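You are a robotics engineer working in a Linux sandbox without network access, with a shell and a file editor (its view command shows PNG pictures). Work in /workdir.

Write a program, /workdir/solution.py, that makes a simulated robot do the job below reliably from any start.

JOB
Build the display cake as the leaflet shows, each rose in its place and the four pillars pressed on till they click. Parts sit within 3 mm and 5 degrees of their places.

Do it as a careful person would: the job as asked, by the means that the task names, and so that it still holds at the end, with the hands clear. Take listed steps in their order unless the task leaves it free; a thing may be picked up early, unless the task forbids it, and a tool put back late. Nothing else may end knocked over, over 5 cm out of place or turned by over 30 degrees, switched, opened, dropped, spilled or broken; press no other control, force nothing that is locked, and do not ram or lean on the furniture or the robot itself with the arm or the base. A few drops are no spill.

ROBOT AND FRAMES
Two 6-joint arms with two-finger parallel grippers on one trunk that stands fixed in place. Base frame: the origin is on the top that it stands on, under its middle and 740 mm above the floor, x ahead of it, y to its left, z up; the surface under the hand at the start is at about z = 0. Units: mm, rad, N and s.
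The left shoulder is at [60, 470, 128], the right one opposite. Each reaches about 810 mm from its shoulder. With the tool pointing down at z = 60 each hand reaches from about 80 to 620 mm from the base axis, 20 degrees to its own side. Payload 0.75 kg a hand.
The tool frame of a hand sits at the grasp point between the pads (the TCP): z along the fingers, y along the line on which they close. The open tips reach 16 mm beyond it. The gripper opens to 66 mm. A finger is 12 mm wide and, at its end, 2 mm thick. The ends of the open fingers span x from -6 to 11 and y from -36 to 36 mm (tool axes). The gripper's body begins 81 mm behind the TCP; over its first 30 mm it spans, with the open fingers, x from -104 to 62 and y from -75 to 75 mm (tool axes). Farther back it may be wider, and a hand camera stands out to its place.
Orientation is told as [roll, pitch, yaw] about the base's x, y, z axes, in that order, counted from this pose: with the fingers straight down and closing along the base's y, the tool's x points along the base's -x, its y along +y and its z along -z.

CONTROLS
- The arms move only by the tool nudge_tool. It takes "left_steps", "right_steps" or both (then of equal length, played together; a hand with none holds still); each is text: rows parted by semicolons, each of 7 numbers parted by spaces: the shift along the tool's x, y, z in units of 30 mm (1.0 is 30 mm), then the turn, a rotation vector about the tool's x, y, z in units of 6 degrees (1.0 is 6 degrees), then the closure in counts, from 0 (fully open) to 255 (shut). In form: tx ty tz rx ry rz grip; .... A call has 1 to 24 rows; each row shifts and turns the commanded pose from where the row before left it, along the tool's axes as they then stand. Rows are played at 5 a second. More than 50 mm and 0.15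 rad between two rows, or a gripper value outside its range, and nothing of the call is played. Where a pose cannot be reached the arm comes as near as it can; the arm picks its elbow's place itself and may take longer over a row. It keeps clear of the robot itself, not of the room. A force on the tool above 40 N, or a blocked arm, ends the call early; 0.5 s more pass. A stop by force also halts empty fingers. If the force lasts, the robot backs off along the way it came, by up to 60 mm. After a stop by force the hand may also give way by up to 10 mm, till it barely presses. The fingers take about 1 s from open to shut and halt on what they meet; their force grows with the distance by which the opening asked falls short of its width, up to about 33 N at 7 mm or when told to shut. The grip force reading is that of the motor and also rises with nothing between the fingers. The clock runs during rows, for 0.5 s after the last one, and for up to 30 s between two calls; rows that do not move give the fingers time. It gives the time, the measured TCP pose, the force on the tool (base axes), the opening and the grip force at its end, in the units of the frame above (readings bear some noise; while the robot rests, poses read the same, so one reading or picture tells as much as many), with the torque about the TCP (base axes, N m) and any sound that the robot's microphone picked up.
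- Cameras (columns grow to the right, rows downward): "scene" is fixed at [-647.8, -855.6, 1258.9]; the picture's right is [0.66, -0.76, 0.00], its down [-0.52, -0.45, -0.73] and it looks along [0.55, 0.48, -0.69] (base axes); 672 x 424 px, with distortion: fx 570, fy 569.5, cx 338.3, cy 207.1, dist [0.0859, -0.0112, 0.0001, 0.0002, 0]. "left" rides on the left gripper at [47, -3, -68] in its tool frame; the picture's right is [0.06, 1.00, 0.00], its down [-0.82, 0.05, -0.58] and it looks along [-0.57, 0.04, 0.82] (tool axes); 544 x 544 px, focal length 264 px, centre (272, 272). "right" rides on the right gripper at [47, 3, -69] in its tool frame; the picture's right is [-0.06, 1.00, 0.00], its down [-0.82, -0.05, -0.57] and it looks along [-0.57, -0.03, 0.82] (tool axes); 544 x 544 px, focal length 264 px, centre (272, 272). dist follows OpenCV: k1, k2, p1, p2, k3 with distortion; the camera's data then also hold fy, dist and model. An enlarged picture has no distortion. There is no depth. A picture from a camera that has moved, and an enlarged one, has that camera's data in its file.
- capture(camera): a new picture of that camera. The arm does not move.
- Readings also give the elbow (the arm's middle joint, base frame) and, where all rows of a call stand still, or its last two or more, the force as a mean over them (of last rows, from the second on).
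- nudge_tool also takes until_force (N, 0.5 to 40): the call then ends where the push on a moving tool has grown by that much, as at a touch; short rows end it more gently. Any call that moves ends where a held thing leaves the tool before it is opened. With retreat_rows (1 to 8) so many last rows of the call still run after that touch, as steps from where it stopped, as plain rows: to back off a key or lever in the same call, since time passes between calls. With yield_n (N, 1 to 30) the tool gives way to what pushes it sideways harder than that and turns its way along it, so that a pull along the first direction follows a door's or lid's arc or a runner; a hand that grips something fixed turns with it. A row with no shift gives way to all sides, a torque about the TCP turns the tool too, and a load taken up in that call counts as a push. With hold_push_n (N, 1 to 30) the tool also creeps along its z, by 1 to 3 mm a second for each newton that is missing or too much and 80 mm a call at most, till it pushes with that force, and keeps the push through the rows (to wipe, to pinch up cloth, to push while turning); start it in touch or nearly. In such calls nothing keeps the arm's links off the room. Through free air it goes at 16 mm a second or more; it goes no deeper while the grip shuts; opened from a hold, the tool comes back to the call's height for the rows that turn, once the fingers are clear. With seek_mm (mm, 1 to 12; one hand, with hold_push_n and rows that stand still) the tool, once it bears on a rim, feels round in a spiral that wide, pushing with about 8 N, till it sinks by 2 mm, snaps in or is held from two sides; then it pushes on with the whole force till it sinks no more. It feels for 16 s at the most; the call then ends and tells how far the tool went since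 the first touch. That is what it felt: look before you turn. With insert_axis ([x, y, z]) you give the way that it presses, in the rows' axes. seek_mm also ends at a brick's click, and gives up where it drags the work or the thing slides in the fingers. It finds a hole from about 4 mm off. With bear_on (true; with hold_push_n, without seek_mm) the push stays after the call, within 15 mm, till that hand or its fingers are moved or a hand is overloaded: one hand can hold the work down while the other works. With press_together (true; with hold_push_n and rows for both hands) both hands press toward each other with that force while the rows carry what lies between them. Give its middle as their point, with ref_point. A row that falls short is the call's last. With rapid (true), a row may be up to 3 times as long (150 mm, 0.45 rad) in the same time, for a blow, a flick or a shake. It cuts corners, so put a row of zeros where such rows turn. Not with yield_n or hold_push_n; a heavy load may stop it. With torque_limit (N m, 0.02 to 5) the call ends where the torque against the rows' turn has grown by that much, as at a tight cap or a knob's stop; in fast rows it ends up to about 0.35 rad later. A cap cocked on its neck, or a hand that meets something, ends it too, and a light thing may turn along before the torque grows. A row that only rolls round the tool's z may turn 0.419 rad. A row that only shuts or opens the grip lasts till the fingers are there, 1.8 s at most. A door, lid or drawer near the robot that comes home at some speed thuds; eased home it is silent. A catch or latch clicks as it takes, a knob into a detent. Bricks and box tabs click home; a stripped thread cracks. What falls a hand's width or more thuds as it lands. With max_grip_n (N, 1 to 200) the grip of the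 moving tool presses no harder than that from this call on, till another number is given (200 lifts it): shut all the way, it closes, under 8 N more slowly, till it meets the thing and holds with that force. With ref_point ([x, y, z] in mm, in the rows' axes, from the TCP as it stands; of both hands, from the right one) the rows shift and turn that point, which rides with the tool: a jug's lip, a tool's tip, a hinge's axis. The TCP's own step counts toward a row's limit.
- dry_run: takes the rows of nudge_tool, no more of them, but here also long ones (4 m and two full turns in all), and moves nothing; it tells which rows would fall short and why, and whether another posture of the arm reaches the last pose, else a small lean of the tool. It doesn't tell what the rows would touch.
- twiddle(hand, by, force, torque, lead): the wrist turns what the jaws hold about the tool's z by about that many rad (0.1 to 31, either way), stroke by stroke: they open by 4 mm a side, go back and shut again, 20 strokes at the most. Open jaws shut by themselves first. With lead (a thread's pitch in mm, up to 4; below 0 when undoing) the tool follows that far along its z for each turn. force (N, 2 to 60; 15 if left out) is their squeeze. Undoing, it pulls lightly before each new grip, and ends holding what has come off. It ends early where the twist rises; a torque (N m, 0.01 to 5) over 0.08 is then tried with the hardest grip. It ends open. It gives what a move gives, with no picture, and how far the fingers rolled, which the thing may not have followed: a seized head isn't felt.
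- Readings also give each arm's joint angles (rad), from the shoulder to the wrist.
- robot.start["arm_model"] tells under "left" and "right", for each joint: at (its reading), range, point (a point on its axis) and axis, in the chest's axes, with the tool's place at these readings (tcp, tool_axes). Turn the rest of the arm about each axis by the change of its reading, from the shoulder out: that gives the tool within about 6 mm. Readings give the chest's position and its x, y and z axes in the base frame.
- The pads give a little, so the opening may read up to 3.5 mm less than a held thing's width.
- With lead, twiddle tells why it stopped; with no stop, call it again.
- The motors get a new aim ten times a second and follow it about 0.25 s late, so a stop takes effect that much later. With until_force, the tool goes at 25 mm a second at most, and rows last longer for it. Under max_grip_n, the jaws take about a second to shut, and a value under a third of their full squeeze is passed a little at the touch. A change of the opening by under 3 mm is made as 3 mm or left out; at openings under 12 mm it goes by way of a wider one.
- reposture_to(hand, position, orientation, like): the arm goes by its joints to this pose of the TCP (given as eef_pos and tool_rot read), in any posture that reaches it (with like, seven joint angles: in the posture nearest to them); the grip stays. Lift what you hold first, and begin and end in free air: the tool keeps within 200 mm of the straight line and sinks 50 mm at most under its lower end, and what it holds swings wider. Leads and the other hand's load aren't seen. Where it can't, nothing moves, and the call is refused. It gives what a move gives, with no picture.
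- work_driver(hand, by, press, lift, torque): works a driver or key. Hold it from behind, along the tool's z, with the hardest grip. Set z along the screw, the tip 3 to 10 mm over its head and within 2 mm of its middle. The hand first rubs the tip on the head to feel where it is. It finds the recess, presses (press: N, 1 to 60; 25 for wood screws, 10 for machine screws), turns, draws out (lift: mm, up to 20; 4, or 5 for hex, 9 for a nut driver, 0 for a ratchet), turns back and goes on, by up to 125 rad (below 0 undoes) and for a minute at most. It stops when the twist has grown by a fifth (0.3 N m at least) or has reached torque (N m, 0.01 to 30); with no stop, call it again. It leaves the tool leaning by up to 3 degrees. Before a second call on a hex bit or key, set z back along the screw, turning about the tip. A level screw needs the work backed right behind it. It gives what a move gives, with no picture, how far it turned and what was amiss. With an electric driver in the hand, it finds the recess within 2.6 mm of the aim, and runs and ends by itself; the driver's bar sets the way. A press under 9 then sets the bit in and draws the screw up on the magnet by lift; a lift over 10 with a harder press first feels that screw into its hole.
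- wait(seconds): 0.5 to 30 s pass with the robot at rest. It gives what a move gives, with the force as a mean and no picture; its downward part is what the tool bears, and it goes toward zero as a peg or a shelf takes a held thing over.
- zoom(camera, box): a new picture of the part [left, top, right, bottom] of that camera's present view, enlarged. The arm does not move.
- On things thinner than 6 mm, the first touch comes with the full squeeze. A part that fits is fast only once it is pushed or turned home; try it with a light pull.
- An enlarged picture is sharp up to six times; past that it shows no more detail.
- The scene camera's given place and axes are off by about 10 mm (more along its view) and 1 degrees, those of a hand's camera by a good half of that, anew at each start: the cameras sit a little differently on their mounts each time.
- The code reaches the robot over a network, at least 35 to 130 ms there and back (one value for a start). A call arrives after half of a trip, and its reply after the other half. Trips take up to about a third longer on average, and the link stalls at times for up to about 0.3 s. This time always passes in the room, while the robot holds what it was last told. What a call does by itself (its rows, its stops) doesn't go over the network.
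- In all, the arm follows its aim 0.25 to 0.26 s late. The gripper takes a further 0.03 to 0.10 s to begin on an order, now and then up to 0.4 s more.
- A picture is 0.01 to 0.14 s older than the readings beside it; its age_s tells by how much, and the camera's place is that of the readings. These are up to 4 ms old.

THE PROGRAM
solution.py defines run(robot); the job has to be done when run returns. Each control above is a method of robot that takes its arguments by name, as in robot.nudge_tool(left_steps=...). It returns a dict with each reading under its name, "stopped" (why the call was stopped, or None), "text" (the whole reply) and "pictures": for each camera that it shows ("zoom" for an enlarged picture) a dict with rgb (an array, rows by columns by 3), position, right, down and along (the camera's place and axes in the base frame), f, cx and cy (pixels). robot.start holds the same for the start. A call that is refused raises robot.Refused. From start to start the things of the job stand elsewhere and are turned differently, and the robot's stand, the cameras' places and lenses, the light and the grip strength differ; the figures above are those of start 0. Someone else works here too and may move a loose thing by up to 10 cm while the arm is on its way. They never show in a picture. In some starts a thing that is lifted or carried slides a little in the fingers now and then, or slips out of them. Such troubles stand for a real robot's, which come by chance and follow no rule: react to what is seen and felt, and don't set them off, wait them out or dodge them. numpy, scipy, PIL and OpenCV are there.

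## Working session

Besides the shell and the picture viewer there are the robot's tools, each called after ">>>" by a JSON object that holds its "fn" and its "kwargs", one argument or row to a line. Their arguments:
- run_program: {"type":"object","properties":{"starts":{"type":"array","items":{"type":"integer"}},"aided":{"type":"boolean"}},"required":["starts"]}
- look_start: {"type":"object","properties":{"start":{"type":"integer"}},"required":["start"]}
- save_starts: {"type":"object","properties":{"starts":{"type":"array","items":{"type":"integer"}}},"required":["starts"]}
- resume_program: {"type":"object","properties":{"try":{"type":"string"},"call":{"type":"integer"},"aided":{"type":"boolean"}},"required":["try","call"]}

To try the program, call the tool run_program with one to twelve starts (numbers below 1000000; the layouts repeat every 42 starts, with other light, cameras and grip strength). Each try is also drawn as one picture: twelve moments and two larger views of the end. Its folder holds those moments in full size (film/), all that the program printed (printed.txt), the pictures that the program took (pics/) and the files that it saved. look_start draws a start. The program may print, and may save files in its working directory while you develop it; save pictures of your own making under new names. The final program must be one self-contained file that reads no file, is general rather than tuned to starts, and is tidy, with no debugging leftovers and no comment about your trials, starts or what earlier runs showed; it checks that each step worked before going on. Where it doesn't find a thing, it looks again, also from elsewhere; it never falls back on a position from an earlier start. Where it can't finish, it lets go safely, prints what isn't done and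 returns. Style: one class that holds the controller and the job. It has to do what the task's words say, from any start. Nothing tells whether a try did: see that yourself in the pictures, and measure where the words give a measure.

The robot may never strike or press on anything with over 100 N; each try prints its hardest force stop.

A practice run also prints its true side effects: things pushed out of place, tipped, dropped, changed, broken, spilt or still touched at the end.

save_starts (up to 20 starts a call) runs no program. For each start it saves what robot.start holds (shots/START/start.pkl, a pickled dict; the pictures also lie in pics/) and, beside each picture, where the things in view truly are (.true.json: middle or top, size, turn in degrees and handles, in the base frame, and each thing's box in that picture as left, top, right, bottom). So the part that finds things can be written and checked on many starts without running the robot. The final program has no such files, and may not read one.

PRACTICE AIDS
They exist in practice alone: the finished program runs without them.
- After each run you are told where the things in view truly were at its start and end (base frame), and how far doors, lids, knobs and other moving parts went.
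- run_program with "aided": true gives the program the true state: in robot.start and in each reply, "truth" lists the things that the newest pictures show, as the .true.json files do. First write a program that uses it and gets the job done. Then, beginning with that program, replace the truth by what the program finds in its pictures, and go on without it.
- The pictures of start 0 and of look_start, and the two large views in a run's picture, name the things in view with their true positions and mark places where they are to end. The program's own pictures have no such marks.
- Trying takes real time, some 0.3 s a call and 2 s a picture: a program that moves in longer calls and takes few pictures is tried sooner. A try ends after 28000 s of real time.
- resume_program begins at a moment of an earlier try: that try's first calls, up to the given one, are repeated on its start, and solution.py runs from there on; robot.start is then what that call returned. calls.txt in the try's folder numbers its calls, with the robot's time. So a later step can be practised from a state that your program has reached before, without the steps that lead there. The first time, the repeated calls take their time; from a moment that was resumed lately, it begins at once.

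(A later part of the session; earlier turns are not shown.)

```bash
cd /workdir && cat src/g_handling.py
```

```text
    # --- finding a part

    def near_hand(self, point):
        return "left" if point[Y] > -40 else "right"

    def inspect(self, item):
        """Looks closely at a loose thing from two sides and finds it afresh; None if it isn't there."""
        point, level = middle_of(item.shape, item.pose), carry(item.pose, corners(item.shape))[:, Z].min()
        hand, views = self.near_hand(point), []
        self.park(OTHER[hand])
        for elevation in ((68, 86), (38, 54)):
            across = azimuth_of(point - views[0].pose[:3, 3]) if views else None
            if self.take_viewpoint(hand, point, (200, 250), elevation, across=across, clear=30, skip=[item]):
                views.append(self.look(hand, point, 200 + span_of(item.shape) / 2))
        self.forget([item])
        if level < 30:
            self.review(views)
        weak = [other for other in self.loose(item.kind) if other.score < 0.7 and self.showing(views, other)]
        self.forget(weak)
        if self.missing(item.kind):
            points = [np.r_[point[:2], level + rise] for rise in (0, 12, 24)]
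            self.adopt(weak + self.spot_near(views, item.kind, points))
        ways = [(length(middle_of(other.shape, other.pose) - point), other) for other in self.loose(item.kind)]
        found = min(ways + [(30, None)], key=lambda way: way[0])[1]
        if found:
            found.is_sure = True
        return found

    def search_table(self, point):
        """Looks over the table, first round a point, until no thing is missing."""
        places = [(x, y) for x in (140, 300, 480) for y in (-440, -220, 0, 220, 420)]
        for x, y in [point[:2]] + sorted(places, key=lambda place: length(place - point[:2])):
            if not any(self.missing(kind) for kind in LOOSE):
                break
            hand = self.near_hand((x, y))
            self.park(OTHER[hand])
            view = self.overview(hand, x, y)
            if view:
                self.review([view])

    def take_stock(self):
        """Searches the table for missing things and has a closer look at doubtful ones."""
        for _ in range(12):
            self.search_table(self.last_point)
            doubtful = [item for item in self.loose() if not item.is_sure]
            if not doubtful:
                break
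            self.inspect(doubtful[0])

    def search_on(self, kind, bases, points):
        """Looks for a missing part on top of some things that stand together, and at some points over them."""
        spots, views = np.stack(grid(*[np.arange(-3, 4) * span_of(SHAPES[kind]) * 0.9] * 2, [0]), 1), []
        for item in filter(lambda item: item.kind in TOPS, bases):
            height, radius = TOPS[item.kind]
            points = points + list(carry(item.pose, spots[length(spots) < radius] + (0, 0, height)))
        middle = np.r_[bases[0].pose[:2, 3], np.max(points, 0)[Z]]
        for hand in HANDS if bases is self.built else [self.near_hand(middle)] * 2:
            self.park(OTHER[hand])
            for elevation in ((60, 80), (30, 45)):
                if self.take_viewpoint(hand, middle, (260, 320), elevation, clear=80, skip=bases):
                    views.append(self.look(hand, middle, 340))
        self.adopt(self.spot_in_block(views, kind) or self.spot_near(views, kind, points))

    def locate(self, kind, seat):
        """The loose part of a kind that is easiest to bring to a seat, freshly measured, or None."""
        if self.missing(kind) and length((self.last_point - self.cake.pose[:3, 3])[:2]) < 170:
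            self.search_on(kind, self.built, [seat[:3, 3]])
        self.take_stock()
        for bases, points in [(self.built, [seat[:3, 3]])] + [([item], []) for item in self.loose(*TOPS)]:
            if self.missing(kind):
                self.search_on(kind, bases, points)
        items = self.loose(kind)
        if len(items) > 1:
            moves = [self.direct_move(item, item.pose, seat) for item in items]
            items = [items[np.argmin([(move.cost if move else 50) - (item.pose[Z, 3] > 50) * 100
                                      for item, move in zip(items, moves)])]]
        if not items:
            return None
        self.last_point = items[0].pose[:3, 3]
        item = self.inspect(items[0])
        if item:
            self.take_stock()
        return item if among(item, self.things) else None

    # --- choosing a grip

    def grip_costs(self, hand, tools, opening, lift, skip=(), least=1.5):
        """How awkward it is to grip a part with the tool at these poses, and to lift it from there."""
        options = dict(opening=opening, skip=skip, least=least)
        costs = self.strain(hand, tools, **options)
        free = np.isfinite(costs)
        if free.any():
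            costs[free] += 0.5 * self.strain(hand, shift(z=lift) @ tools[free], **options)
            for tool, penalty in self.barred[hand]:
                costs[free] += 1 / (1 / penalty + (apart(tool, tools[free], 50) / 20) ** 4)
        return costs

    def takes(self, item, source, is_final):
        """The best ways to pick a part up from a pose, for each hand and family of grips."""
        found, is_near = [], shoulder_distance(self.cake.pose[:3, 3]) < EASY_REACH
        for hand, family in itertools.product(HANDS, HANDLING[item.kind].grips):
            if (is_final and not family.is_final) or (is_near and family.is_weak):
                continue
            costs = family.costs[:, None] + self.grip_costs(hand, source @ family.tools, family.opening, LIFT, [item])
            ways = [way for way in np.argsort(costs.min(1))[:16] if np.isfinite(costs[way].min())]
            if ways:
                found.append(Record(hand=hand, family=family, tools=family.tools[ways], costs=costs[ways].min(1),
                                    grips=family.tools[ways, costs[ways].argmin(1)], is_final=is_final))
        return found

    def best_move(self, item, takes, target):
        """Of these ways to pick a part up, the best one to bring it to a pose; or None."""
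        moves, lift = [], HANDLING[item.kind].depth + HOVER
        for take in takes:
            costs = self.grip_costs(take.hand, target @ take.tools, take.family.opening, lift, [item])
            costs += take.costs[:, None]
            way, spin = np.unravel_index(costs.argmin(), costs.shape)
            moves.append(Record(hand=take.hand, family=take.family, grip=take.grips[way], is_final=take.is_final,
                                target=target @ take.tools[way, spin] @ inverse(take.grips[way]), cost=costs.min()))
        return min((move for move in moves if move.cost < 50), key=lambda move: move.cost, default=None)

    def direct_move(self, item, source, seat):
        return self.best_move(item, self.takes(item, source, True), seat)

    def free_poses(self, item, tilt, count):
        """Some random poses in which a part rests at a tilt on the table, clear of all other things."""
        rests, balls = resting(item.kind, tilt), shape_balls(item.shape)
        poses = shift(*self.random.uniform((120, -420), (480, 420), (count, 2)).T) @ self.random.choice(rests, count)
        return poses[np.min(self.thing_gaps(carry(poses, balls[:, :3]), balls[:, 3], [item]), 0) >= FAR]

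    def detour(self, item, seat):
        """A move to a free place on the table from which the part can be brought to its seat.

        Where there is none, any move will do that brings the part nearer to the middle; else None.
        """
        takes, moves = self.takes(item, item.pose, False), []
        if not takes:
            return None
        for tilt in HANDLING[item.kind].rests:
            for pose in sorted(self.free_poses(item, tilt, 500), key=lambda pose: pose[Y, 3] * item.pose[Y, 3] < 0):
                second = self.direct_move(item, pose, seat)
                first = second and self.best_move(item, takes, pose)
                if first:
                    first.cost += second.cost
                    moves.append(first)
                if len(moves) == 5:
                    return min(moves, key=lambda move: move.cost)
        if moves:
            return min(moves, key=lambda move: move.cost)
        poses = np.vstack([self.free_poses(item, tilt, 200) for tilt in LOOSE[item.kind].tilts])
        moves = (self.best_move(item, takes, pose) for pose in sorted(poses, key=lambda pose: abs(pose[Y, 3])))
        return next(filter(None, moves), None)

    def plan(self, item, seat):
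        """The next move for a part: straight to its seat, or first to a better pose on the table."""
        for _ in range(12):
            move = self.direct_move(item, item.pose, seat) or self.detour(item, seat)
            if not move:
                break
            self.park(OTHER[move.hand])
            self.grip(move.hand, move.family.opening)
            tool = item.pose @ move.grip
            if self.permits(move.hand, shift(z=[150, LIFT, -1.5]) @ tool):
                return move
            self.barred[move.hand].append((tool, 1000))
        return None

    # --- picking up and putting down

    def slides(self, item):
        """The ways in which a part is free to slide, each with a cost that is low if it ends clear and near an arm."""
        points, found = carry(item.pose, shape_balls(item.shape)[:, :3]), []
        for way in turn(Z, np.array(COARSE) * DEG)[:, :3, X] * LIFT:
            swept = points + np.linspace(0, 1, 6)[:, None, None] * way
            gaps = np.array(self.thing_gaps(swept, np.zeros(len(points)), [item]) + [np.full(6, FAR)])
            if np.all(gaps >= np.minimum(gaps[:, :1], 0) - 1) and self.on_table(swept[-1]).all():
                beyond = max(shoulder_distance(swept[-1].mean(0)) - EASY_REACH, 0)
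                found.append((way, np.sum(FAR - gaps[:, -1]) / 10 + beyond / 5))
        return found

    def drag_near(self, item):
        """Draws the top tier nearer by its wall, where it stands too far out to be lifted; tells whether it tried."""
        if item.kind != "top tier" or item.pose[Z, 3] > 5 or shoulder_distance(item.pose[:3, 3]) < EASY_REACH:
            return False
        moves = []
        for (way, cost), hand, family in itertools.product(self.slides(item), HANDS, DRAG_GRIPS):
            costs = family.costs[:, None] + sum(self.grip_costs(hand, pose @ family.tools, family.opening, LIFT, [item])
                                                for pose in (item.pose, shift(*way) @ item.pose))
            grip = family.tools[np.unravel_index(costs.argmin(), costs.shape)]
            moves.append(Record(cost=cost + costs.min(), hand=hand, family=family, grip=grip, way=way))
        move = min(moves, key=lambda move: move.cost, default=None)
        if not move or move.cost > 100:
            return False
        self.barred[move.hand].append((item.pose @ move.grip, 5))
        self.park(OTHER[move.hand])
        self.grip(move.hand, move.family.opening)
        if self.pick(item, move, move.way):
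            self.let_go(move.hand)
        return True

    def push_clear(self, item):
        """Pushes a part that can't be gripped away from its neighbours, with the shut fingertips."""
        points, middle = carry(item.pose, shape_balls(item.shape)[:, :3]), middle_of(item.shape, item.pose)
        pushes = []
        for (way, cost), hand in itertools.product(self.slides(item), HANDS):
            tip = middle + (np.min((points - middle) @ unit(way)) - 8) * unit(way)
            toward, lean, roll = self.random.uniform(0, (360, 55, 360), (200, 3)).T * DEG
            tools = (shift(*tip[:2], points[:, Z].min() + 9) @ turn(Z, toward) @ turn(Y, lean) @ turn(Z, roll)
                     @ DOWN @ shift(z=-16))
            costs = self.grip_costs(hand, tools, 1, LIFT) + self.grip_costs(hand, shift(*way) @ tools, 1, LIFT, [item])
            pushes.append(Record(cost=cost + costs.min(), hand=hand, tool=tools[costs.argmin()], way=way))
        push = min(pushes, key=lambda push: push.cost, default=None)
        if not push or push.cost > 100:
            return
        hand, above = push.hand, shift(z=LIFT) @ push.tool
        self.barred[hand].append((push.tool, 5))
        self.park(OTHER[hand])
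        self.grip(hand, 0, 15)
        if self.travel(hand, above):
            if self.settle(hand, above, 3) and self.settle(hand, push.tool, 1.5):
                self.steer(hand, shift(*push.way) @ push.tool, 6)
            self.steer(hand, shift(z=LIFT) @ self.tool(hand))
        self.grip(hand, FULL_OPENING)

    def holds(self, hand):
        """Whether the fingers are still about as far apart as the held part is wide."""
        return abs(self.opening[hand] - self.held[hand].family.width) < 7

    def pick(self, item, move, way=(0, 0, LIFT)):
        """Grips a part and lifts it, or takes it another short way; tells whether it was gripped."""
        hand, middle = move.hand, middle_of(item.shape, item.pose)
        above = shift(z=LIFT) @ item.pose @ move.grip
        if not (self.travel(hand, above) and self.settle(hand, above, 3)):
            return False
        view = self.mask(self.look(hand, middle, 2 * span_of(item.shape)), middle, [item])
        fit = judge([view], item.kind, item.pose, (3, 3, 0.5, 0.01, 0.01, 0.05))
        if fit.score < 0.5:
            return False
        item.pose = fit.pose
        tool = item.pose @ move.grip
        stages = ((22, 2.5), (8, 1.5), (0, 0.8))
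        if not all(self.settle(hand, shift(z=height) @ tool, within) for height, within in stages):
            self.steer(hand, above)
            return False
        self.grip(hand, 0, HANDLING[item.kind].squeeze)
        self.held[hand] = Record(kind=item.kind, shape=item.shape, family=move.family,
                                 pose=inverse(self.tool(hand)) @ item.pose)
        self.forget([item])
        if not self.holds(hand):
            self.let_go(hand)
            return False
        self.steer(hand, shift(*way) @ tool)
        return True

    def measure_in_hand(self, hand):
        """Finds how the part sits in the fingers, from the hand's own camera; tells whether it is there."""
        held = self.held[hand]
        if not self.holds(hand):
            return False
        view = self.look(hand, middle_of(held.shape, self.tool(hand) @ held.pose), 2 * span_of(held.shape))
        view, tool, fits = self.mask(view, skip=[held, *self.things]), self.tool(hand), []
        for angle in (0, 15, -15, 30, -30):
            fits.append(fit_pose([view], held.shape, tool @ turn(Y, angle * DEG) @ held.pose,
                                 (2, 2, 2, 0.1, 0.1, 0.1), (5, 3, 2, 1, 0.7)))
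            if fits[-1][1] > 0.7:
                break
        pose, quality = max(fits, key=lambda fit: fit[1])
        if quality > 0.4:
            held.pose = inverse(tool) @ pose
        return quality > 0.4

    def let_go(self, hand):
        """Opens the fingers and lifts them clear; returns the part where it then should be."""
        held, tool = self.held[hand], self.tool(hand)
        self.held[hand] = None
        self.grip(hand, held.family.opening)
        self.steer(hand, shift(z=LIFT) @ tool)
        item = thing(held.kind, tool @ held.pose)
        self.things.append(item)
        return item

    def lower(self, hand, goal, heights):
        """Lowers the held part through these heights over a pose until it bears; returns the height reached."""
        held, trim = self.held[hand], self.trim[hand]
        for height in heights:
            is_free = self.steer(hand, shift(z=height) @ goal @ inverse(held.pose))
            reached = (self.tool(hand) @ held.pose - goal)[Z, 3]
            bears = reached - height > (1.5 if self.force[hand][Z] > 7 else 6)
            if bears or not (is_free and self.holds(hand)):
                break
        if is_free:
            self.trim[hand] = trim
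        return reached

    def put_down(self, hand, pose):
        """Lays the held part on the table at a pose, if it can be brought there."""
        held = self.held[hand]
        if not (self.measure_in_hand(hand) and self.travel(hand, shift(z=LIFT) @ pose @ inverse(held.pose))):
            return
        self.measure_in_hand(hand)
        if all(self.settle(hand, shift(z=height) @ pose @ inverse(held.pose), 1.5) for height in (20, 7)):
            self.lower(hand, pose, (3, 1, 0))
            self.last_point = self.let_go(hand).pose[:3, 3]

    def give_up(self, hand):
        """Frees a hand: a part that it still holds is laid on a free place of the table."""
        for _ in range(6):
            if not (self.held[hand] and self.holds(hand)):
                break
            self.park(OTHER[hand])
            pose = self.free_place(hand)
            if pose is not None:
                self.put_down(hand, pose)
        if self.held[hand]:
            print(f"The {hand} hand has lost the {self.held[hand].kind}.")
            self.last_point = self.tool(hand)[:3, 3]
            self.forget([self.let_go(hand)])

    def free_place(self, hand):
        """A pose on the table, clear of all things, in which the held part can be put down; or None."""
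        held, handling = self.held[hand], HANDLING[self.held[hand].kind]
        for tilt in handling.rests + LOOSE[held.kind].tilts:
            poses = self.free_poses(held, tilt, 200)[:, None] @ turn(Z, np.arange(0, 360, handling.period) * DEG)
            poses = poses.reshape(-1, 4, 4)
            costs = self.grip_costs(hand, poses @ inverse(held.pose), held.family.opening, LIFT, least=0.5)
            if np.isfinite(costs).any():
                return poses[costs.argmin()]
        return None

    # --- fitting a part

    def move_cake(self, pose):
        moved = standing(pose) @ inverse(self.cake.pose)
        for item in self.built:
            item.pose = moved @ item.pose

    def follow_cake(self):
        """Draws the hands back and finds the cake again, since someone has moved it."""
        views = []
        for hand in HANDS:
            self.park(hand)
        for hand in HANDS:
            views.append(self.overview(hand, *self.cake.pose[:2, 3]))
            self.park(hand)
        views = [self.mask(view, skip=self.things) for view in views if view]
        if views:
            pose, quality = trace_cake(views, merged(self.built, self.cake.pose), self.cake.pose)
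            if quality > 0.5:
                self.move_cake(pose)

    def register(self, views):
        """Finds the cake, with all that is on it, in views and corrects their poses by it.

        Where the views show that it is gone, it is looked for, and False is returned.
        """
        shape = merged(self.built, self.cake.pose)
        masked = [self.mask(view, self.cake.pose[:3, 3] + (0, 0, PLATE_TOP), self.built) for view in views]
        if sum(len(outline_points(view, shape, self.cake.pose)[0]) for view in masked) < 30:
            return True
        pose, quality = fit_pose(masked, shape, self.cake.pose, (2, 2, 0.01, 1e-4, 1e-4, 0.003), (4, 3, 2, 1))
        if quality < 0.4:
            self.follow_cake()
            return False
        self.move_cake(pose)
        for view, clear in zip(views, masked):
            seen, _ = fit_pose([clear], shape, self.cake.pose, (0.6, 0.6, 0.6, 0.003, 0.003, 0.003), (1.5, 1, 0.6))
            view.pose = self.cake.pose @ inverse(seen) @ view.pose
        return True

    def measure_over_cake(self, hands, item, pose):
        """A part's pose over the cake as the hands' cameras see it, and the fit's quality."""
        middle = middle_of(item.shape, pose)
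        aim = (middle + np.r_[pose[:2, 3], PLATE_TOP]) / 2
        views = [self.look(hand, aim, 150 + middle[Z] - PLATE_TOP) for hand in hands]
        if not self.register(views):
            return pose, 0.0
        masked = [self.mask(view, middle, [item]) for view in views]
        spread = (2, 2, 2, 0.06, 0.06, 0.06)
        if item.kind == "upper plate" and pose[Z, 3] > PLATE_TOP + PILLAR_HEIGHT + 1:
            pose = turned_to_pins(masked, fit_pose(masked, item.shape[:2], pose, spread, (4, 2, 1))[0])
        return fit_pose(masked, item.shape, pose, spread, (4, 2, 1, 0.6))

    def measure_held(self, hand, hands):
        """Measures the held part over the cake; returns how far off it was thought to be (infinite: not seen)."""
        self.rest(1.0)
        held, tool = self.held[hand], self.tool(hand)
        pose, quality = self.measure_over_cake(hands, held, tool @ held.pose)
        if quality < 0.45:
            return np.inf
        held.pose, before = inverse(tool) @ pose, held.pose
        return apart(before, held.pose, 30)

    def handiest_turn(self, hand, place):
        """Of the turns in which the held part fits a place, the one that suits the arm best; or None.

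        Once the part is over the cake, it is turned only for a clear gain.
        """
        held, handling = self.held[hand], HANDLING[self.held[hand].kind]
        places = place @ turn(Z, np.arange(0, 360, handling.period) * DEG)
        tools = self.cake.pose @ places @ inverse(held.pose)
        costs = self.grip_costs(hand, tools, held.family.opening, handling.depth + HOVER / 2, least=-0.5)
        costs[0] -= length((tools[0] - self.tool(hand))[:2, 3]) < 40
        return places[costs.argmin()] if np.isfinite(costs.min()) else None

    def watch(self, hand, place):
        """Brings the other hand's camera to where it sees the held part from the side, and measures the part.

        Returns the hands whose cameras see it, or None.
        """
        held, handling = self.held[hand], HANDLING[self.held[hand].kind]
        self.measure_in_hand(hand)
        if not (self.holds(hand) and self.register([self.look(hand, carry(self.cake.pose, [place[:3, 3]])[0], 250)])):
            return None
        seat = self.cake.pose @ place
        tool = seat @ inverse(held.pose)
        self.claim[hand] = list(self.joints_for(hand, shift(z=[-10, 15, LIFT + 10]) @ tool))
        is_there = self.take_viewpoint(OTHER[hand], seat[:3, 3] + (0, 0, handling.depth + 8), (150, 240),
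                                       handling.watch, across=azimuth_of((tool @ self.eye(hand))[:3, Z]), clear=25,
                                       skip=self.known(*TOPS))
        self.claim[hand] = None
        if is_there:
            self.measure_held(hand, HANDS)
            return HANDS
        return None if held.kind == "upper plate" else [hand]

    def fit_part(self, hand, place):
        """Fits the held part to a place (in the cake's frame); returns the hands that see it there, or None.

        When it has missed its seat repeatedly, the aim is varied a little.
        """
        held, hands = self.held[hand], None
        depth = HANDLING[held.kind].depth

        def hover(height):
            return shift(*aside, depth + height) @ self.cake.pose @ place @ inverse(held.pose)

        if not self.measure_in_hand(hand):
            return None
        for attempt in range(9):
            aside = self.random.uniform(-1.5, 1.5, 2) * (attempt > 3)
            place = self.handiest_turn(hand, place) if self.holds(hand) else None
            if place is None:
                break
            if not hands or apart(self.tool(hand), hover(14), 120) > 40:
                self.park(OTHER[hand])
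                is_over = any(self.holds(hand) and self.travel(hand, hover(height)) for height in (HOVER, HOVER / 2))
                hands = self.watch(hand, place) if is_over else None
            elif (self.settle(hand, hover(12), 2) and self.measure_held(hand, hands) < 6
                  and self.settle(hand, hover(5), 1) and self.measure_held(hand, hands) < 2.5
                  and self.settle(hand, hover(3), 0.6) and self.insert(hand, hands, place, aside)):
                return hands
            else:
                self.settle(hand, shift(z=max(hover(14)[Z, 3] - self.tool(hand)[Z, 3], 0)) @ self.tool(hand), 3)
        return None

    def insert(self, hand, hands, place, aside):
        """Lowers the held part into its seat, presses a pillar home, and tells whether the part sits."""
        held, clicks = self.held[hand], self.clicks
        depth = HANDLING[held.kind].depth
        reached = self.lower(hand, shift(*aside) @ self.cake.pose @ place, np.r_[depth - 1.5:1:-3, 0, 0])
        is_in = reached < depth - 4 and self.holds(hand)
        if held.kind == "pillar":
            return self.clicks > clicks or (is_in and self.press(hand))
        return (is_in and np.isfinite(self.measure_held(hand, hands))
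                and self.sits(self.tool(hand) @ held.pose, place, held.kind, 1.5))

    def press(self, hand):
        """Presses the held part straight down, harder and harder, until it clicks; then eases off."""
        start, clicks = self.joints[hand] + self.trim[hand], self.clicks
        foot = self.tool(hand) @ self.held[hand].pose
        nearby = self.tool(hand, self.joints[hand] + np.eye(6) * 1e-3) @ self.held[hand].pose
        levers = (foot - nearby)[:, Z, 3] * 1e3
        for force in range(3, 28, 3):
            goal = start + force * levers / JOINT_STIFFNESS + JOINT_FRICTION * np.tanh(levers / 30)
            is_free = self.play(hand, np.linspace(self.command[hand], goal, 3)[1:])
            has_slid = (foot - self.tool(hand) @ self.held[hand].pose)[Z, 3] > 6
            if self.clicks > clicks or has_slid or not is_free:
                break
        self.drive(hand, self.joints[hand], 10)
        return self.clicks > clicks

    def sits(self, pose, place, kind, slack=1.0):
        """Whether a part at this pose is in its place.

        A rose's petals tell its lean only roughly; its socket holds it upright once its middle is in place.
        """
        seat, period = self.cake.pose @ place, HANDLING[kind].period
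        off, way = inverse(seat) @ pose, middle_of(SHAPES[kind], pose) - middle_of(SHAPES[kind], seat)
        turned = abs((heading(off) / DEG + period / 2) % period - period / 2) if period > 15 else 0
        most = 8.0 if kind.endswith("rose") else 3.5 * slack
        return length(way) < 2.2 * slack and max(tilt_of(off), turned) < most
```

```bash
cd /workdir && cat src/e_motion.py src/h_job.py; cat dev/off.py; cat dev/mk.sh dev/final.sh
```

```text
# ---------------------------------------------------------------- controller


class CakeBuilder:
    """Drives the two arms and builds the cake."""

    def __init__(self, robot):
        self.robot = robot
        self.random = np.random.default_rng(0)
        # The latest readings, and how many clicks and stops by force there have been.
        self.joints, self.opening, self.force, self.clicks, self.knocks = {}, {}, {}, 0, 0
        self.note(robot.start)
        # What each arm was last told, how far that has to lead the readings, and what the hand holds.
        self.command, self.closure = dict(self.joints), dict.fromkeys(HANDS, 0)
        self.trim = {hand: np.zeros(6) for hand in HANDS}
        self.held = dict.fromkeys(HANDS)
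        # The postures that an arm is about to take, and the tool poses that have failed with the present part.
        self.claim, self.barred = dict.fromkeys(HANDS), {hand: [] for hand in HANDS}
        # The arms' errors, how badly the views of the cake disagree with them, and the hands' cameras.
        self.errors, self.misfit = {hand: np.zeros(17) for hand in HANDS}, 0.0
        self.lens = {hand: robot.start["pictures"][hand] for hand in HANDS}
        self.mount = {hand: inverse(arm_links(hand, self.joints[hand])[2]) @ camera_pose(self.lens[hand])
                      for hand in HANDS}
        self.balance = {hand: np.ones(3, np.float32) for hand in HANDS}
        # All that is known of the room, what of it belongs to the cake, and where a search begins.
        self.table = WORK_AREA
        self.things = [thing("fixtures", np.eye(4), FIXTURES), thing("unknown", np.eye(4), UNKNOWN_TABLE),
                       thing("unknown", shift(x=395) @ turn(Y, LEAFLET_LEAN), UNKNOWN_LEAFLET)]
        self.cake, self.built, self.last_point = None, [], np.array([140.0, 0.0, 0.0])

    # --- the arms as read and as they truly stand

    def note(self, reply):
        """Takes in the readings of a reply."""
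        for hand in HANDS:
            tool = shift(*reply[hand + "_eef_pos"])
            tool[:3, :3] = Rotation.from_euler("xyz", reply[hand + "_tool_rot"]).as_matrix()
            self.joints[hand] = arm_joints(hand, tool @ DOWN)
            self.opening[hand] = reply[hand + "_opening"]
            self.force[hand] = np.array(reply[hand + "_contact_force"], float)
        self.reply, self.is_moving = reply, True
        self.clicks += any(sound in reply["text"] for sound in ("snap", "click"))
        self.knocks += "passed its limit" in reply["text"]

    def base_error(self, hand):
        shoulder = shift(*SHOULDER[hand])
        return shoulder @ twist(np.r_[self.errors[hand][6:11], 0]) @ inverse(shoulder)

    def links(self, hand, joints=None):
        """True poses of upper arm, forearm and tool at these joint readings."""
        joints = self.joints[hand] if joints is None else joints
        base = self.base_error(hand)
        return [base @ link for link in arm_links(hand, joints + self.errors[hand][:6])]

    def tool(self, hand, joints=None):
        return self.links(hand, joints)[2]

    def eye(self, hand):
        """The camera's true pose in the tool frame."""
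        return self.mount[hand] @ twist(self.errors[hand][11:])

    def joints_for(self, hand, tool):
        """Joint readings at which the tool truly has these pose(s)."""
        joints = arm_joints(hand, inverse(self.base_error(hand)) @ tool) - self.errors[hand][:6]
        joints[..., (3, 5)] = (joints[..., (3, 5)] + np.pi) % (2 * np.pi) - np.pi
        return joints

    # --- collisions

    def balls(self, hand, joints, opening=None):
        """Centres (..., n, 3) and radii of balls that fill an arm: load, fingers, hand, links.

        With an opening given, the hand is taken to be empty.
        """
        upper, fore, tool = self.links(hand, joints)
        fingers = finger_balls(opening or self.opening[hand])
        groups = [(tool, fingers), (tool, HAND_BALLS), (fore, FORE_BALLS), (upper, UPPER_BALLS)]
        if self.held[hand] and not opening:
            groups.insert(0, (tool @ self.held[hand].pose, shape_balls(self.held[hand].shape)))
        return (np.concatenate([carry(pose, b[:, :3]) for pose, b in groups], -2),
                np.concatenate([b[:, 3] + 4 * (b[:, 3] > 12) for _, b in groups]))

    def thing_gaps(self, centres, radii, skip=()):
        """For each piece of each thing, how far each set of balls (n, balls, 3) is from it."""
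        gaps = []
        for item in self.things:
            if among(item, skip):
                continue
            local = carry(inverse(item.pose), centres)
            low = np.min([p.middle - p.half for p in item.shape], 0) - FAR
            high = np.max([p.middle + p.half for p in item.shape], 0) + FAR
            rows, columns = np.nonzero(np.all((local > low - radii[:, None]) & (local < high + radii[:, None]), -1))
            for solid in item.shape if len(rows) else ():
                gap = np.full(len(centres), FAR)
                np.minimum.at(gap, rows, depth_outside(solid, local[rows, columns]) - radii[columns])
                gaps.append(gap)
        return gaps

    def other_balls(self, hand):
        """Balls that fill the other arm, also in the postures that it is about to take."""
        other = OTHER[hand]
        joints = np.vstack([self.joints[other]] + (self.claim[other] or []))
        centres, radii = self.balls(other, joints)
        return centres.reshape(-1, 3), np.tile(radii, len(joints))

    def gaps(self, hand, joints, opening=None, skip=()):
        """Distances (obstacles, n) from the arm at joints (n, 6) to the table and all else.

        With an opening given, a grip is being planned: the load and the other arm are left out.
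        """
        centres, radii = self.balls(hand, joints, opening)
        walls = np.minimum(self.table[1, :2] - centres[..., :2], centres[..., Y:Z] - self.table[0, Y]).min(-1)
        gaps = [(centres[..., Z] - radii).min(1), (walls - radii).min(1) - 5]
        gaps += self.thing_gaps(centres, radii, skip)
        links = len(FORE_BALLS) + len(UPPER_BALLS)
        own = length(centres[:, :-links - 3, None] - centres[:, None, -links:])
        gaps.append((own - radii[:-links - 3, None] - radii[-links:]).min((1, 2)) + 8)
        if not opening:
            others, sizes = self.other_balls(hand)
            room = cdist(centres.reshape(-1, 3), others) - sizes
            gaps.append((room.min(1).reshape(len(joints), -1) - radii).min(1) - 5)
        return np.array(gaps)

    def strain(self, hand, tools, least=1.0, **options):
        """How awkward each tool pose is; infinite where it is out of reach or collides."""
        joints = self.joints_for(hand, tools).reshape(-1, 6)
        room = np.minimum(joints - JOINT_LOW, JOINT_HIGH - joints)
        cost, inside = np.full(len(joints), np.inf), room.min(1) > 0.015
        if inside.any():
            gaps = self.gaps(hand, joints[inside], **options)
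            awkward = (np.sum(np.maximum(1 - gaps / 16, 0) ** 2, 0) * 2
                       + np.sum(np.maximum(1 - room[inside] / JOINT_MARGIN, 0) ** 2, 1)
                       + 0.1 * joints[inside, 3] ** 2 + 0.03 * joints[inside, 5] ** 2)
            cost[inside] = np.where(gaps.min(0) >= least, awkward, np.inf)
        return cost.reshape(tools.shape[:-2])

    # --- motion

    def rows(self, hand, path):
        """The rows that take a hand's command through these joint angles, as an argument of nudge_tool."""
        poses = arm_links(hand, np.vstack([self.command[hand], path]))[2]
        steps = untwist(inverse(poses[:-1]) @ poses[1:]) / np.repeat([30, 6 * DEG], 3)
        return {hand + "_steps": "; ".join(" ".join(f"{v:.5f}" for v in step) + f" {self.closure[hand]}"
                                           for step in steps)}

    def joint_line(self, hand, first, last, step):
        """Joint angles from first to last, with the tool moving about step (mm) between them."""
        probes = self.tool(hand, np.linspace(first, last, 9))
        moves = untwist(inverse(probes[:-1]) @ probes[1:])
        way = 8 * max(length(moves[:, :3]).max(), 260 * length(moves[:, 3:]).max())
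        count = int(max(way, 220 * abs(last - first).max()) / step) + 1
        return np.linspace(first, last, count + 1)[1:]

    def play(self, hand, path, **options):
        """Plays commanded joint angles; tells whether the arm got through them."""
        for start in range(0, len(path), 24):
            rows = path[start:start + 24]
            try:
                self.note(self.robot.nudge_tool(**self.rows(hand, rows), **options))
            except self.robot.Refused:
                return False
            self.command[hand] = rows[-1]
            if self.reply["stopped"] or "out of reach" in self.reply["text"]:
                self.command[hand], self.trim[hand] = self.joints[hand], np.zeros(6)
                return False
        return True

    def permits(self, hand, tools):
        """Whether the robot's own guard lets the tool come to the last of these poses by way of the others."""
        goals = np.clip(self.joints_for(hand, tools), JOINT_LOW, JOINT_HIGH)
        path = np.vstack([np.linspace(self.command[hand], goals[0], 9)[1:], goals[1:]])
        return f" {len(path)} (row" not in self.robot.dry_run(**self.rows(hand, path))["text"]

    def drive(self, hand, joints, step=30):
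        """Moves the joints in a straight line to these readings."""
        return self.play(hand, self.joint_line(hand, self.command[hand], joints + self.trim[hand], step))

    def steer(self, hand, tool, step=12):
        """One short, straight move to a tool pose, allowing for the joints' friction."""
        now, goal = self.tool(hand), self.joints_for(hand, tool)
        count = int(apart(now, tool, 200) / step) + 1
        lead = self.trim[hand] + JOINT_FRICTION * np.tanh((goal - self.joints[hand]) / 0.002)
        done = self.play(hand, self.joints_for(hand, between(now, tool, count)) + lead)
        if done:
            self.trim[hand] = self.trim[hand] + 0.7 * np.clip(goal - self.joints[hand], -0.02, 0.02)
        return done

    def settle(self, hand, tool, within):
        """Steers to a tool pose until the fingers, or the foot of what they hold, are within that many mm.

        Height counts less than the way across. Tells whether nothing stopped the arm.
        """
        def is_there():
            now, goal = self.tool(hand) @ tip, tool @ tip
            return length(np.r_[(now - goal)[:3, 3] * (1, 1, 0.35), 25 * untwist(inverse(now) @ goal)[3:]]) < within

        tip = self.held[hand].pose if self.held[hand] else np.eye(4)
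        for _ in range(10):
            if is_there() and self.is_moving and within <= 1:
                self.rest(0.7)
            if is_there():
                break
            if not self.steer(hand, tool):
                return False
        return True

    def route(self, hand, goal):
        """Joint angles of the corners of a free way to the goal, or None."""
        start = self.joints[hand]
        ends = np.array([start, goal])
        tools = self.tool(hand, ends)
        at_ends = self.gaps(hand, ends) - 1
        if at_ends[:, 1].min() < -1.5 or np.any((goal < JOINT_LOW - 0.05) | (goal > JOINT_HIGH + 0.03)):
            return None
        raised = self.joints_for(hand, shift(z=[[30], [70], [130], [200]]) @ tools).reshape(-1, 6)
        for count in (0, 40, 200, 200, 200, 200):
            scattered = start + (goal - start) * self.random.random((count, 1))
            scattered += self.random.normal((0, -0.3, 0, 0, 0, 0), (0.4, 0.35, 0.4, 0.4, 0.4, 0.4), (count, 6))
            nodes = np.clip(np.vstack([raised, scattered]), JOINT_LOW + 0.02, JOINT_HIGH - 0.02)
            nodes = np.vstack([ends, nodes[self.gaps(hand, nodes).min(0) > 12]])
            costs = cdist(nodes * JOINT_WEIGHT, nodes * JOINT_WEIGHT) + 0.15
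            free = set()
            for _ in range(60):
                before, chain = dijkstra(costs, indices=0, return_predecessors=True)[1], [1]
                while chain[0] > 0:
                    chain.insert(0, before[chain[0]])
                if chain[0] < 0:
                    break
                for a, b in set(zip(chain, chain[1:])) - free:
                    line = self.joint_line(hand, nodes[a], nodes[b], 12)
                    away = cdist(self.tool(hand, line)[:, :3, 3], tools[:, :3, 3])
                    gaps = self.gaps(hand, line)
                    if (np.any(gaps.min(0) < np.minimum((at_ends.min(0) + 0.2 * away).min(1), 22))
                            or np.any(gaps[0] < np.minimum((at_ends[0] + 0.5 * away).min(1), 90))):
                        costs[a, b] = costs[b, a] = 0
                        break
                    free.add((a, b))
                else:
                    return nodes[chain[1:]]
        return None

    def travel(self, hand, tool):
        """Takes the tool to a pose by a free way; tells whether it got there."""
        corners = self.route(hand, self.joints_for(hand, tool))
        if corners is None:
            return False
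        return all(self.drive(hand, joints, 20 if self.held[hand] else 32) for joints in corners)

    def grip(self, hand, opening, force=200):
        self.closure[hand] = int(np.clip(255 * (1 - opening / FULL_OPENING), 0, 255))
        self.play(hand, np.array([self.command[hand]] * 2), max_grip_n=force)

    def rest(self, seconds):
        self.note(self.robot.wait(seconds=seconds))
        self.is_moving = False

    def park(self, hand):
        """Draws a hand back over its own side of the table, well above everything."""
        swing, reach, height = grid([20, 0, 35], [260, 220, 300], [330, 380])
        swing = SIDE[hand] * swing * DEG
        tools = shift(*SHOULDER[hand][:2], height) @ turn(Z, swing) @ shift(x=reach) @ DOWN
        if length(tools[:, :3, 3] - self.tool(hand)[:3, 3]).min() < 25:
            return True
        order = np.argsort(self.strain(hand, tools, 15))
        if not any(self.travel(hand, tool) for tool in tools[order[:3]]):
            return False
        if self.closure[hand] and not self.held[hand]:
            self.grip(hand, FULL_OPENING)
        return True

    # --- pictures

    def look(self, hand, point=None, width=None):
        """A view from a hand's camera: all of it, or enlarged to width (mm) round a point."""
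        if self.is_moving:
            self.rest(0.7)
        lens, pose = self.lens[hand], self.tool(hand) @ self.eye(hand)
        size = len(lens["rgb"])
        pixel, half = (0, 0), size // 2
        if point is not None:
            camera = Record(pose=pose, f=lens["f"], centre=np.array([lens["cx"], lens["cy"]]))
            pixel, depth = project(camera, point)
            half = int(np.clip(width / 2 * camera.f / depth, 46, half))
        u, v = (int(p) for p in np.clip(pixel, half, size - half))
        picture = self.robot.zoom(camera=hand, box=[u - half, v - half, u + half, v + half])["pictures"]["zoom"]
< truncated lines 286-290 >
...arms and the known things hide of a point, or else on all they cover."""
        hidden = np.zeros(view.rgb.shape[:2], np.uint8)
        eye, bodies = view.pose[:3, 3], []
        for hand in HANDS:
            centres, radii = self.balls(hand, view.joints[hand])
            pixels, depths = project(view, centres)
            seen = (depths > 1.2 * radii + 4) & (radii > 12) & (abs(pixels).max(1) < 2e4)
            if point is not None:
                seen &= length(centres - eye) - radii < length(point - eye) + 5
            sizes = radii * view.f * length(centres - eye) / depths ** 2
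            for pixel, size in zip(pixels[seen], sizes[seen]):
                cv2.circle(hidden, tuple(int(p) for p in pixel), int(size), 1, -1)
            tool, held = self.tool(hand, view.joints[hand]), self.held[hand]
            bodies.append((finger_shape(view.openings[hand] - 1), tool))
            if held and not among(held, skip):
                bodies.append((held.shape, tool @ held.pose))
        for item in self.things:
            if among(item, skip):
                continue
            shape = item.shape
            if point is not None:
                way = carry(inverse(item.pose), [point, point + unit(eye - point)])
                shape = [p for p in shape if np.diff(depth_outside(p, way))[0] < 0]
            bodies += [(shape, item.pose)] if shape else []
        for shape, pose in bodies:
            hidden[draw(view, shape, pose)[0] >= 0] = 1
        return Record(**{**vars(view), "hidden": cv2.dilate(hidden, np.ones((5, 5), np.uint8)) > 0})

    def aims(self, hand, point, distance, elevation, azimuth, roll, pitch):
        """Tool poses from which the camera sees a point (angles in degrees)."""
        return (shift(*point) @ turn(Z, azimuth * DEG) @ turn(Y, (elevation - 90) * DEG) @ shift(z=distance) @ DOWN
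                @ turn(Z, (90 + roll) * DEG) @ turn(X, pitch * DEG) @ inverse(self.eye(hand)))

    # --- calibration

    def find_cake(self, hand, sightings):
        """Looks at the middle of the table, and ever farther from it, until a view shows the cake."""
        for spread in range(0, 120, 10):
            point = np.r_[self.random.normal(self.cake.pose[:2, 3] if self.cake else (310, 0), spread), 60]
            tools = self.aims(hand, point, *grid([330, 380], [55, 70], SIDE[hand] * np.r_[30:80:15], [0], [16]))
            costs = self.strain(hand, tools, 25)
            if (np.isfinite(costs.min()) and self.travel(hand, tools[costs.argmin()])
                    and self.sight_cake(self.look(hand), sightings)):
                return True
        return False

    def calibrate(self, hand, sightings):
        """Looks at the cake from many postures and learns the arm's errors from that."""
        low, high = (190, 30, -180, -70, -8), (380, 88, 180, 70, 14)
        drawn = self.random.uniform(low, high, (1500, 5)).T
        tools = self.aims(hand, self.cake.pose[:3, 3] + (0, 0, 70), *drawn)
        tools = tools[self.strain(hand, tools, 25) < 1.2]
        postures, chosen = self.joints_for(hand, tools), [self.joints[hand]]
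        for _ in range(CALIBRATION_VIEWS):
            chosen.append(postures[cdist(postures * POSTURE_WEIGHT, np.array(chosen) * POSTURE_WEIGHT).min(1).argmax()])
        tools = list(self.tool(hand, np.array(chosen[1:])))
        while tools:
            away = length((self.joints_for(hand, np.array(tools)) - self.joints[hand]) * JOINT_WEIGHT)
            if self.travel(hand, tools.pop(away.argmin())):
                known = sum(s.hand == hand for s in sightings) > 2
                self.sight_cake(self.look(hand, self.cake.pose[:3, 3] + (0, 0, 60), 280 if known else 350), sightings)
        return sum(s.hand == hand for s in sightings) >= 5

    def sight_cake(self, view, sightings):
        """Measures the cake in a view, if it is seen, and brings arms and cake into line with all such views."""
        view = self.mask(view, skip=self.things)
        pose = measure_cake(view, self.cake and self.cake.pose)
        if pose is None:
            return False
        if not any(s.hand == view.hand for s in sightings):
            self.balance[view.hand] = self.balance[view.hand] * white_balance(view, pose)
        if not self.cake:
            self.cake = thing("bottom tier", standing(pose))
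        sightings.append(Record(hand=view.hand, joints=view.joints[view.hand], cake=inverse(view.pose) @ pose))
        start, top = self.cake.pose, shift(z=PLATE_TOP)

        def residuals(x):
            self.errors = dict(zip(HANDS, x[:34].reshape(2, 17) * ERROR_SPREAD))
            self.cake.pose = start @ shift(x[34], x[35]) @ turn(Z, x[36] / 100)
            gaps = [x[:34]]
            for hand in {s.hand for s in sightings}:
                joints, cakes = map(np.array, zip(*[(s.joints, s.cake) for s in sightings if s.hand == hand]))
                off = untwist(inverse(self.cake.pose @ top) @ self.tool(hand, joints) @ self.eye(hand) @ cakes @ top)
                off = (off / (0.25, 0.25, 0.3, 0.002, 0.002, 0.0015)).ravel()
                gaps.append(off / (1 + off ** 2 / 9) ** 0.25)
            return np.concatenate(gaps)

        guess = np.r_[np.ravel([self.errors[hand] / ERROR_SPREAD for hand in HANDS]), 0, 0, 0]
        self.misfit = np.sum(residuals(least_squares(residuals, guess, max_nfev=12).x) ** 2)
        return True

    # --- the job

    def add(self, kind, place):
        """Puts a part of a kind in its place (in the cake's frame); tells whether it sits there."""
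        item, self.barred, self.knocks = None, {hand: [] for hand in HANDS}, 0
        for _ in range(14):
            if self.knocks > 2:
                break
            seat = self.cake.pose @ place
            item = item or self.locate(kind, seat)
            move = item and self.plan(item, seat)
            is_held = move and self.pick(item, move)
            if item and not move and not self.drag_near(item):
                self.push_clear(item)
            if move and not is_held:
                self.barred[move.hand].append((item.pose @ move.grip, 2))
            item = hands = None
            if not is_held:
                continue
            if move.is_final:
                hands = self.fit_part(move.hand, place)
            else:
                self.put_down(move.hand, move.target)
            if not hands:
                if self.held[move.hand] and self.holds(move.hand):
                    self.barred[move.hand].append((move.target @ move.grip, 1))
                self.give_up(move.hand)
                continue
            item = self.let_go(move.hand)
            item.pose, quality = self.measure_over_cake(hands, item, item.pose)
            if kind == "pillar":  # Its click has told that it is home.
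                item.pose, quality = self.cake.pose @ place, 1.0
            if quality > 0.45 and self.sits(item.pose, place, kind):
                self.built.append(item)
                return True
            if quality <= 0.45:
                self.forget([item])
                item, self.last_point = None, seat[:3, 3]
        return False

    def over(self, height):
        """A place over the part that was fitted last, at a height of the cake."""
        return shift(*(inverse(self.cake.pose) @ self.built[-1].pose)[:2, 3], height)

    def steps(self, order):
        """The leaflet's steps: which part goes where, in the cake's frame."""
        yield "red rose", shift(z=PLATE_TOP - STEM)
        for kind, socket in zip(order, SOCKETS):
            yield kind, shift(*socket, TIER_TOP + 0.75 - STEM)
        for peg in sorted(PEGS, key=lambda peg: -length(carry(self.cake.pose, [(*peg, 0)])[0] - SHOULDER["right"])):
            yield "pillar", shift(*peg, PLATE_TOP)
        yield "upper plate", shift(z=PLATE_TOP + PILLAR_HEIGHT - PIN)
        yield "top tier", self.over(PLATE_TOP + PILLAR_HEIGHT + UPPER_PLATE)
        yield "topper", self.over(PLATE_TOP + PILLAR_HEIGHT + UPPER_PLATE + TOP_TIER - PLUG)

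    def build(self):
        """Does the job, step by step; returns what kept it from finishing, or None."""
        if not self.prepare():
            return "the bottom tier wasn't found"
        if not any(self.survey() for _ in range(3)):
            return "the leaflet wasn't found"
        order = self.read_leaflet()
        if not order:
            return "the leaflet couldn't be read"
        for kind, place in self.steps(order):
            if not self.add(kind, place):
                return f"the {kind} couldn't be found or put in its place"
        return None

    def run(self):
        """Builds the cake, then frees the hands, draws them back and tells what isn't done."""
        try:
            trouble = self.build()
        except Exception as error:  # Whatever has gone wrong, the hands still have to let go safely.
            trouble = f"the work broke off with {error!r}"
        for hand in HANDS:
            self.give_up(hand)
            self.park(hand)
        fitted = [item.kind for item in self.built]
        left = ", ".join(kind for kind in HANDLING if fitted.count(kind) < LOOSE[kind].count)
        print(f"Not done, since {trouble}. Still to be fitted: {left}." if trouble else "The cake is built.")


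import sys,pickle,glob,json,time
exec(''.join(open(f).read() for f in sorted(glob.glob('/workdir/src/[a-h]_*.py'))))
np.set_printoptions(precision=2,suppress=True,linewidth=200)
from PIL import Image
def mkview(P):
    return Record(pose=camera_pose(P),f=P['f'],centre=np.array([P['cx'],P['cy']]),rgb=P['rgb'].astype(np.float32),hidden=np.zeros(P['rgb'].shape[:2],bool))
def mkctl(state):
    for t in state['things']+[h for h in state['held'].values() if h]:
        if t.kind in SHAPES: t.shape=SHAPES[t.kind]
    state.setdefault('claim',dict.fromkeys(HANDS)); state.setdefault('built',[state['cake']])
    c=CakeBuilder.__new__(CakeBuilder); vars(c).update(state); c.robot=Record(start=pickle.load(open('/workdir/shots/0/start.pkl','rb'))); return c
def loadview(run,i):
    d=pickle.load(open('/workdir/runs/%s/views/%03d.pkl'%(run,i),'rb')); c=mkctl(d.pop('state')); v=Record(**d)
    if not isinstance(v.joints,dict): v.joints={**c.joints,v.hand:v.joints}; v.openings=dict(c.opening)
    v.rgb=v.rgb*v.balance; v.hidden=np.zeros(v.rgb.shape[:2],bool); return c,v
def overlay(view,items,reach=1,k=1,flip=True,text=''):
    im=cv2.resize(np.clip(view.rgb,0,255).astype(np.uint8),None,fx=k,fy=k,interpolation=cv2.INTER_AREA if k<1 else cv2.INTER_CUBIC)
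    hid=cv2.resize(view.hidden.astype(np.uint8),None,fx=k,fy=k)>0
    im[hid&~ndimage.binary_erosion(hid)]=(80,80,255)
    for shape,pose in items:
        e=find_edges(view,shape,pose,reach); u=project(view,carry(pose,e.points))[0]; g=edge_gaps(e,pose)
        for p,f,gg,n in zip(u,e.found,g,0.2*reach+0.3*e.size+e.slack):
            cv2.circle(im,tuple(int(v) for v in (p*k-.5)*16),14,(0,255,0) if f and abs(gg)<2*n else (255,0,255) if f else (255,255,0),-1,cv2.LINE_AA,4)
    im=np.ascontiguousarray(im[::-1,::-1] if flip else im); cv2.putText(im,str(text),(3,14),0,.45,(255,255,0),1); return im
def sheet(ims,out='/workdir/v/a.png',cols=3):
    h=max(i.shape[0] for i in ims); w=max(i.shape[1] for i in ims); W=np.zeros((h*((len(ims)+cols-1)//cols),w*min(cols,len(ims)),3),np.uint8)
    for i,im in enumerate(ims): W[i//cols*h:i//cols*h+im.shape[0],i%cols*w:i%cols*w+im.shape[1]]=im
    Image.fromarray(W).save(out)
def sup_gaps(e,shape,pose):
    g=np.zeros(len(e.points))
    for i in set(e.pieces):
        m=e.pieces==i; u=project(e.view,carry(pose,shape[i].points))[0]
        g[m]=((e.normals[m]@u.T).max(1)-np.sum(e.spots[m]*e.normals[m],1))*e.size[m]
    return g
def fit_shape(groups,build,par,spread,reaches=(2,1.5,1,1,.6,.6),fixed=(),sig=3,verbose=True):
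    """groups: list of [views,pose]; optimises par (dict) and poses"""
    keys=[k for k in par if k not in fixed]; p0=dict(par); spread=np.array(spread,float); org=[g[1] for g in groups]; st=[np.zeros(6) for g in groups]
    def P(i,x):
        m=shift(*org[i][:3,3]); return m@twist(x*spread)@inverse(m)@org[i]
    for reach in reaches:
        sh=build(par); shs=[build({**par,k:par[k]+1e-2}) for k in keys]
        H=np.eye(len(keys))/sig**2; g=np.array([par[k]-p0[k] for k in keys])/sig**2; back=[]; meds=[]
        for i,(views,_) in enumerate(groups):
            E=[find_edges(v,sh,P(i,st[i]),reach) for v in views]; N=[.2*reach+.3*e.size+e.slack for e in E]
            res=lambda s,x:np.concatenate([(sup_gaps(e,s,P(i,x))/n)[e.found] for e,n in zip(E,N)])
            r=res(sh,st[i])
            J=np.stack([(res(sh,st[i]+d)-r)/1e-4 for d in np.eye(6)*1e-4]+[(res(s,st[i])-r)/1e-2 for s in shs],1)
            w=1/(1+r**2); A=J.T@(J*w[:,None]); b=J.T@(w*r); A[:6,:6]+=np.eye(6); b[:6]+=st[i]
            Ai=np.linalg.inv(A[:6,:6]); H+=A[6:,6:]-A[6:,:6]@Ai@A[:6,6:]; g+=b[6:]-A[6:,:6]@Ai@b[:6]; back.append((Ai,A[:6,6:],b[:6]))
            meds.append(np.median(abs(np.concatenate([(sup_gaps(e,sh,P(i,st[i]))/e.size)[e.found] for e in E]))))
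        dx=-np.linalg.solve(H,g)
        for k,v in zip(keys,dx): par[k]+=v
        for i,(Ai,B,b) in enumerate(back):
            st[i]=st[i]-Ai@(b+B@dx); groups[i][1]=P(i,st[i])
    if verbose: print(' '.join('%s=%.2f(%.2f)'%(k,par[k],s) for k,s in zip(keys,np.sqrt(np.diag(np.linalg.inv(H))))),'| med px %.2f'%np.median(meds))
    return par
#!/bin/bash
cd /workdir; cat src/[a-h]_*.py dev/hooks.py dev/$1.py > solution.py; python -m py_compile solution.py
#!/bin/bash
cd /workdir; cat src/[a-h]_*.py src/z_run.py > solution.py
python - <<'P'
import ast,re
s=open('solution.py').read(); t=ast.parse(s); L=s.split('\n')
print(len(L),'lines; long:',[i+1 for i,l in enumerate(L) if len(l)>120],'trailing:',[i+1 for i,l in enumerate(L) if l!=l.rstrip()],'3 blanks:',s.count('\n\n\n\n'))
names=set()
for n in ast.walk(t):
    if isinstance(n,ast.FunctionDef): names.add(n.name)
    if isinstance(n,ast.Attribute) and isinstance(n.ctx,ast.Store): names.add(n.attr)
    if isinstance(n,ast.Name) and isinstance(n.ctx,ast.Store): names.add(n.id)
    if isinstance(n,ast.alias): names.add(n.asname or n.name)
print('used once:',[n for n in names if len(re.findall(r'\b%s\b'%re.escape(n),s))<2])
for f in ast.walk(t):
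    if isinstance(f,ast.FunctionDef):
        st={n.id for n in ast.walk(f) if isinstance(n,ast.Name) and isinstance(n.ctx,ast.Store)}|{a.arg for a in f.args.args}
        ld={n.id for n in ast.walk(f) if isinstance(n,ast.Name) and isinstance(n.ctx,ast.Load)}
        if st-ld-{'_','self'}: print('unused local',f.name,st-ld-{'_'})
        if f.end_lineno-f.lineno>40: print('long',f.name,f.end_lineno-f.lineno)
print('no doc:',[f.name for f in ast.walk(t) if isinstance(f,ast.FunctionDef) and not ast.get_docstring(f) and f.end_lineno-f.lineno>3])
print('colours',[c for c in re.findall(r'^    "(\w+)": \(\d',s,re.M) if s.count('"%s"'%c)<2])
print(re.findall(r'(?i).*\b(?:trial|debug|todo|pickle|open\(|truth|earlier).*',s))
P
```

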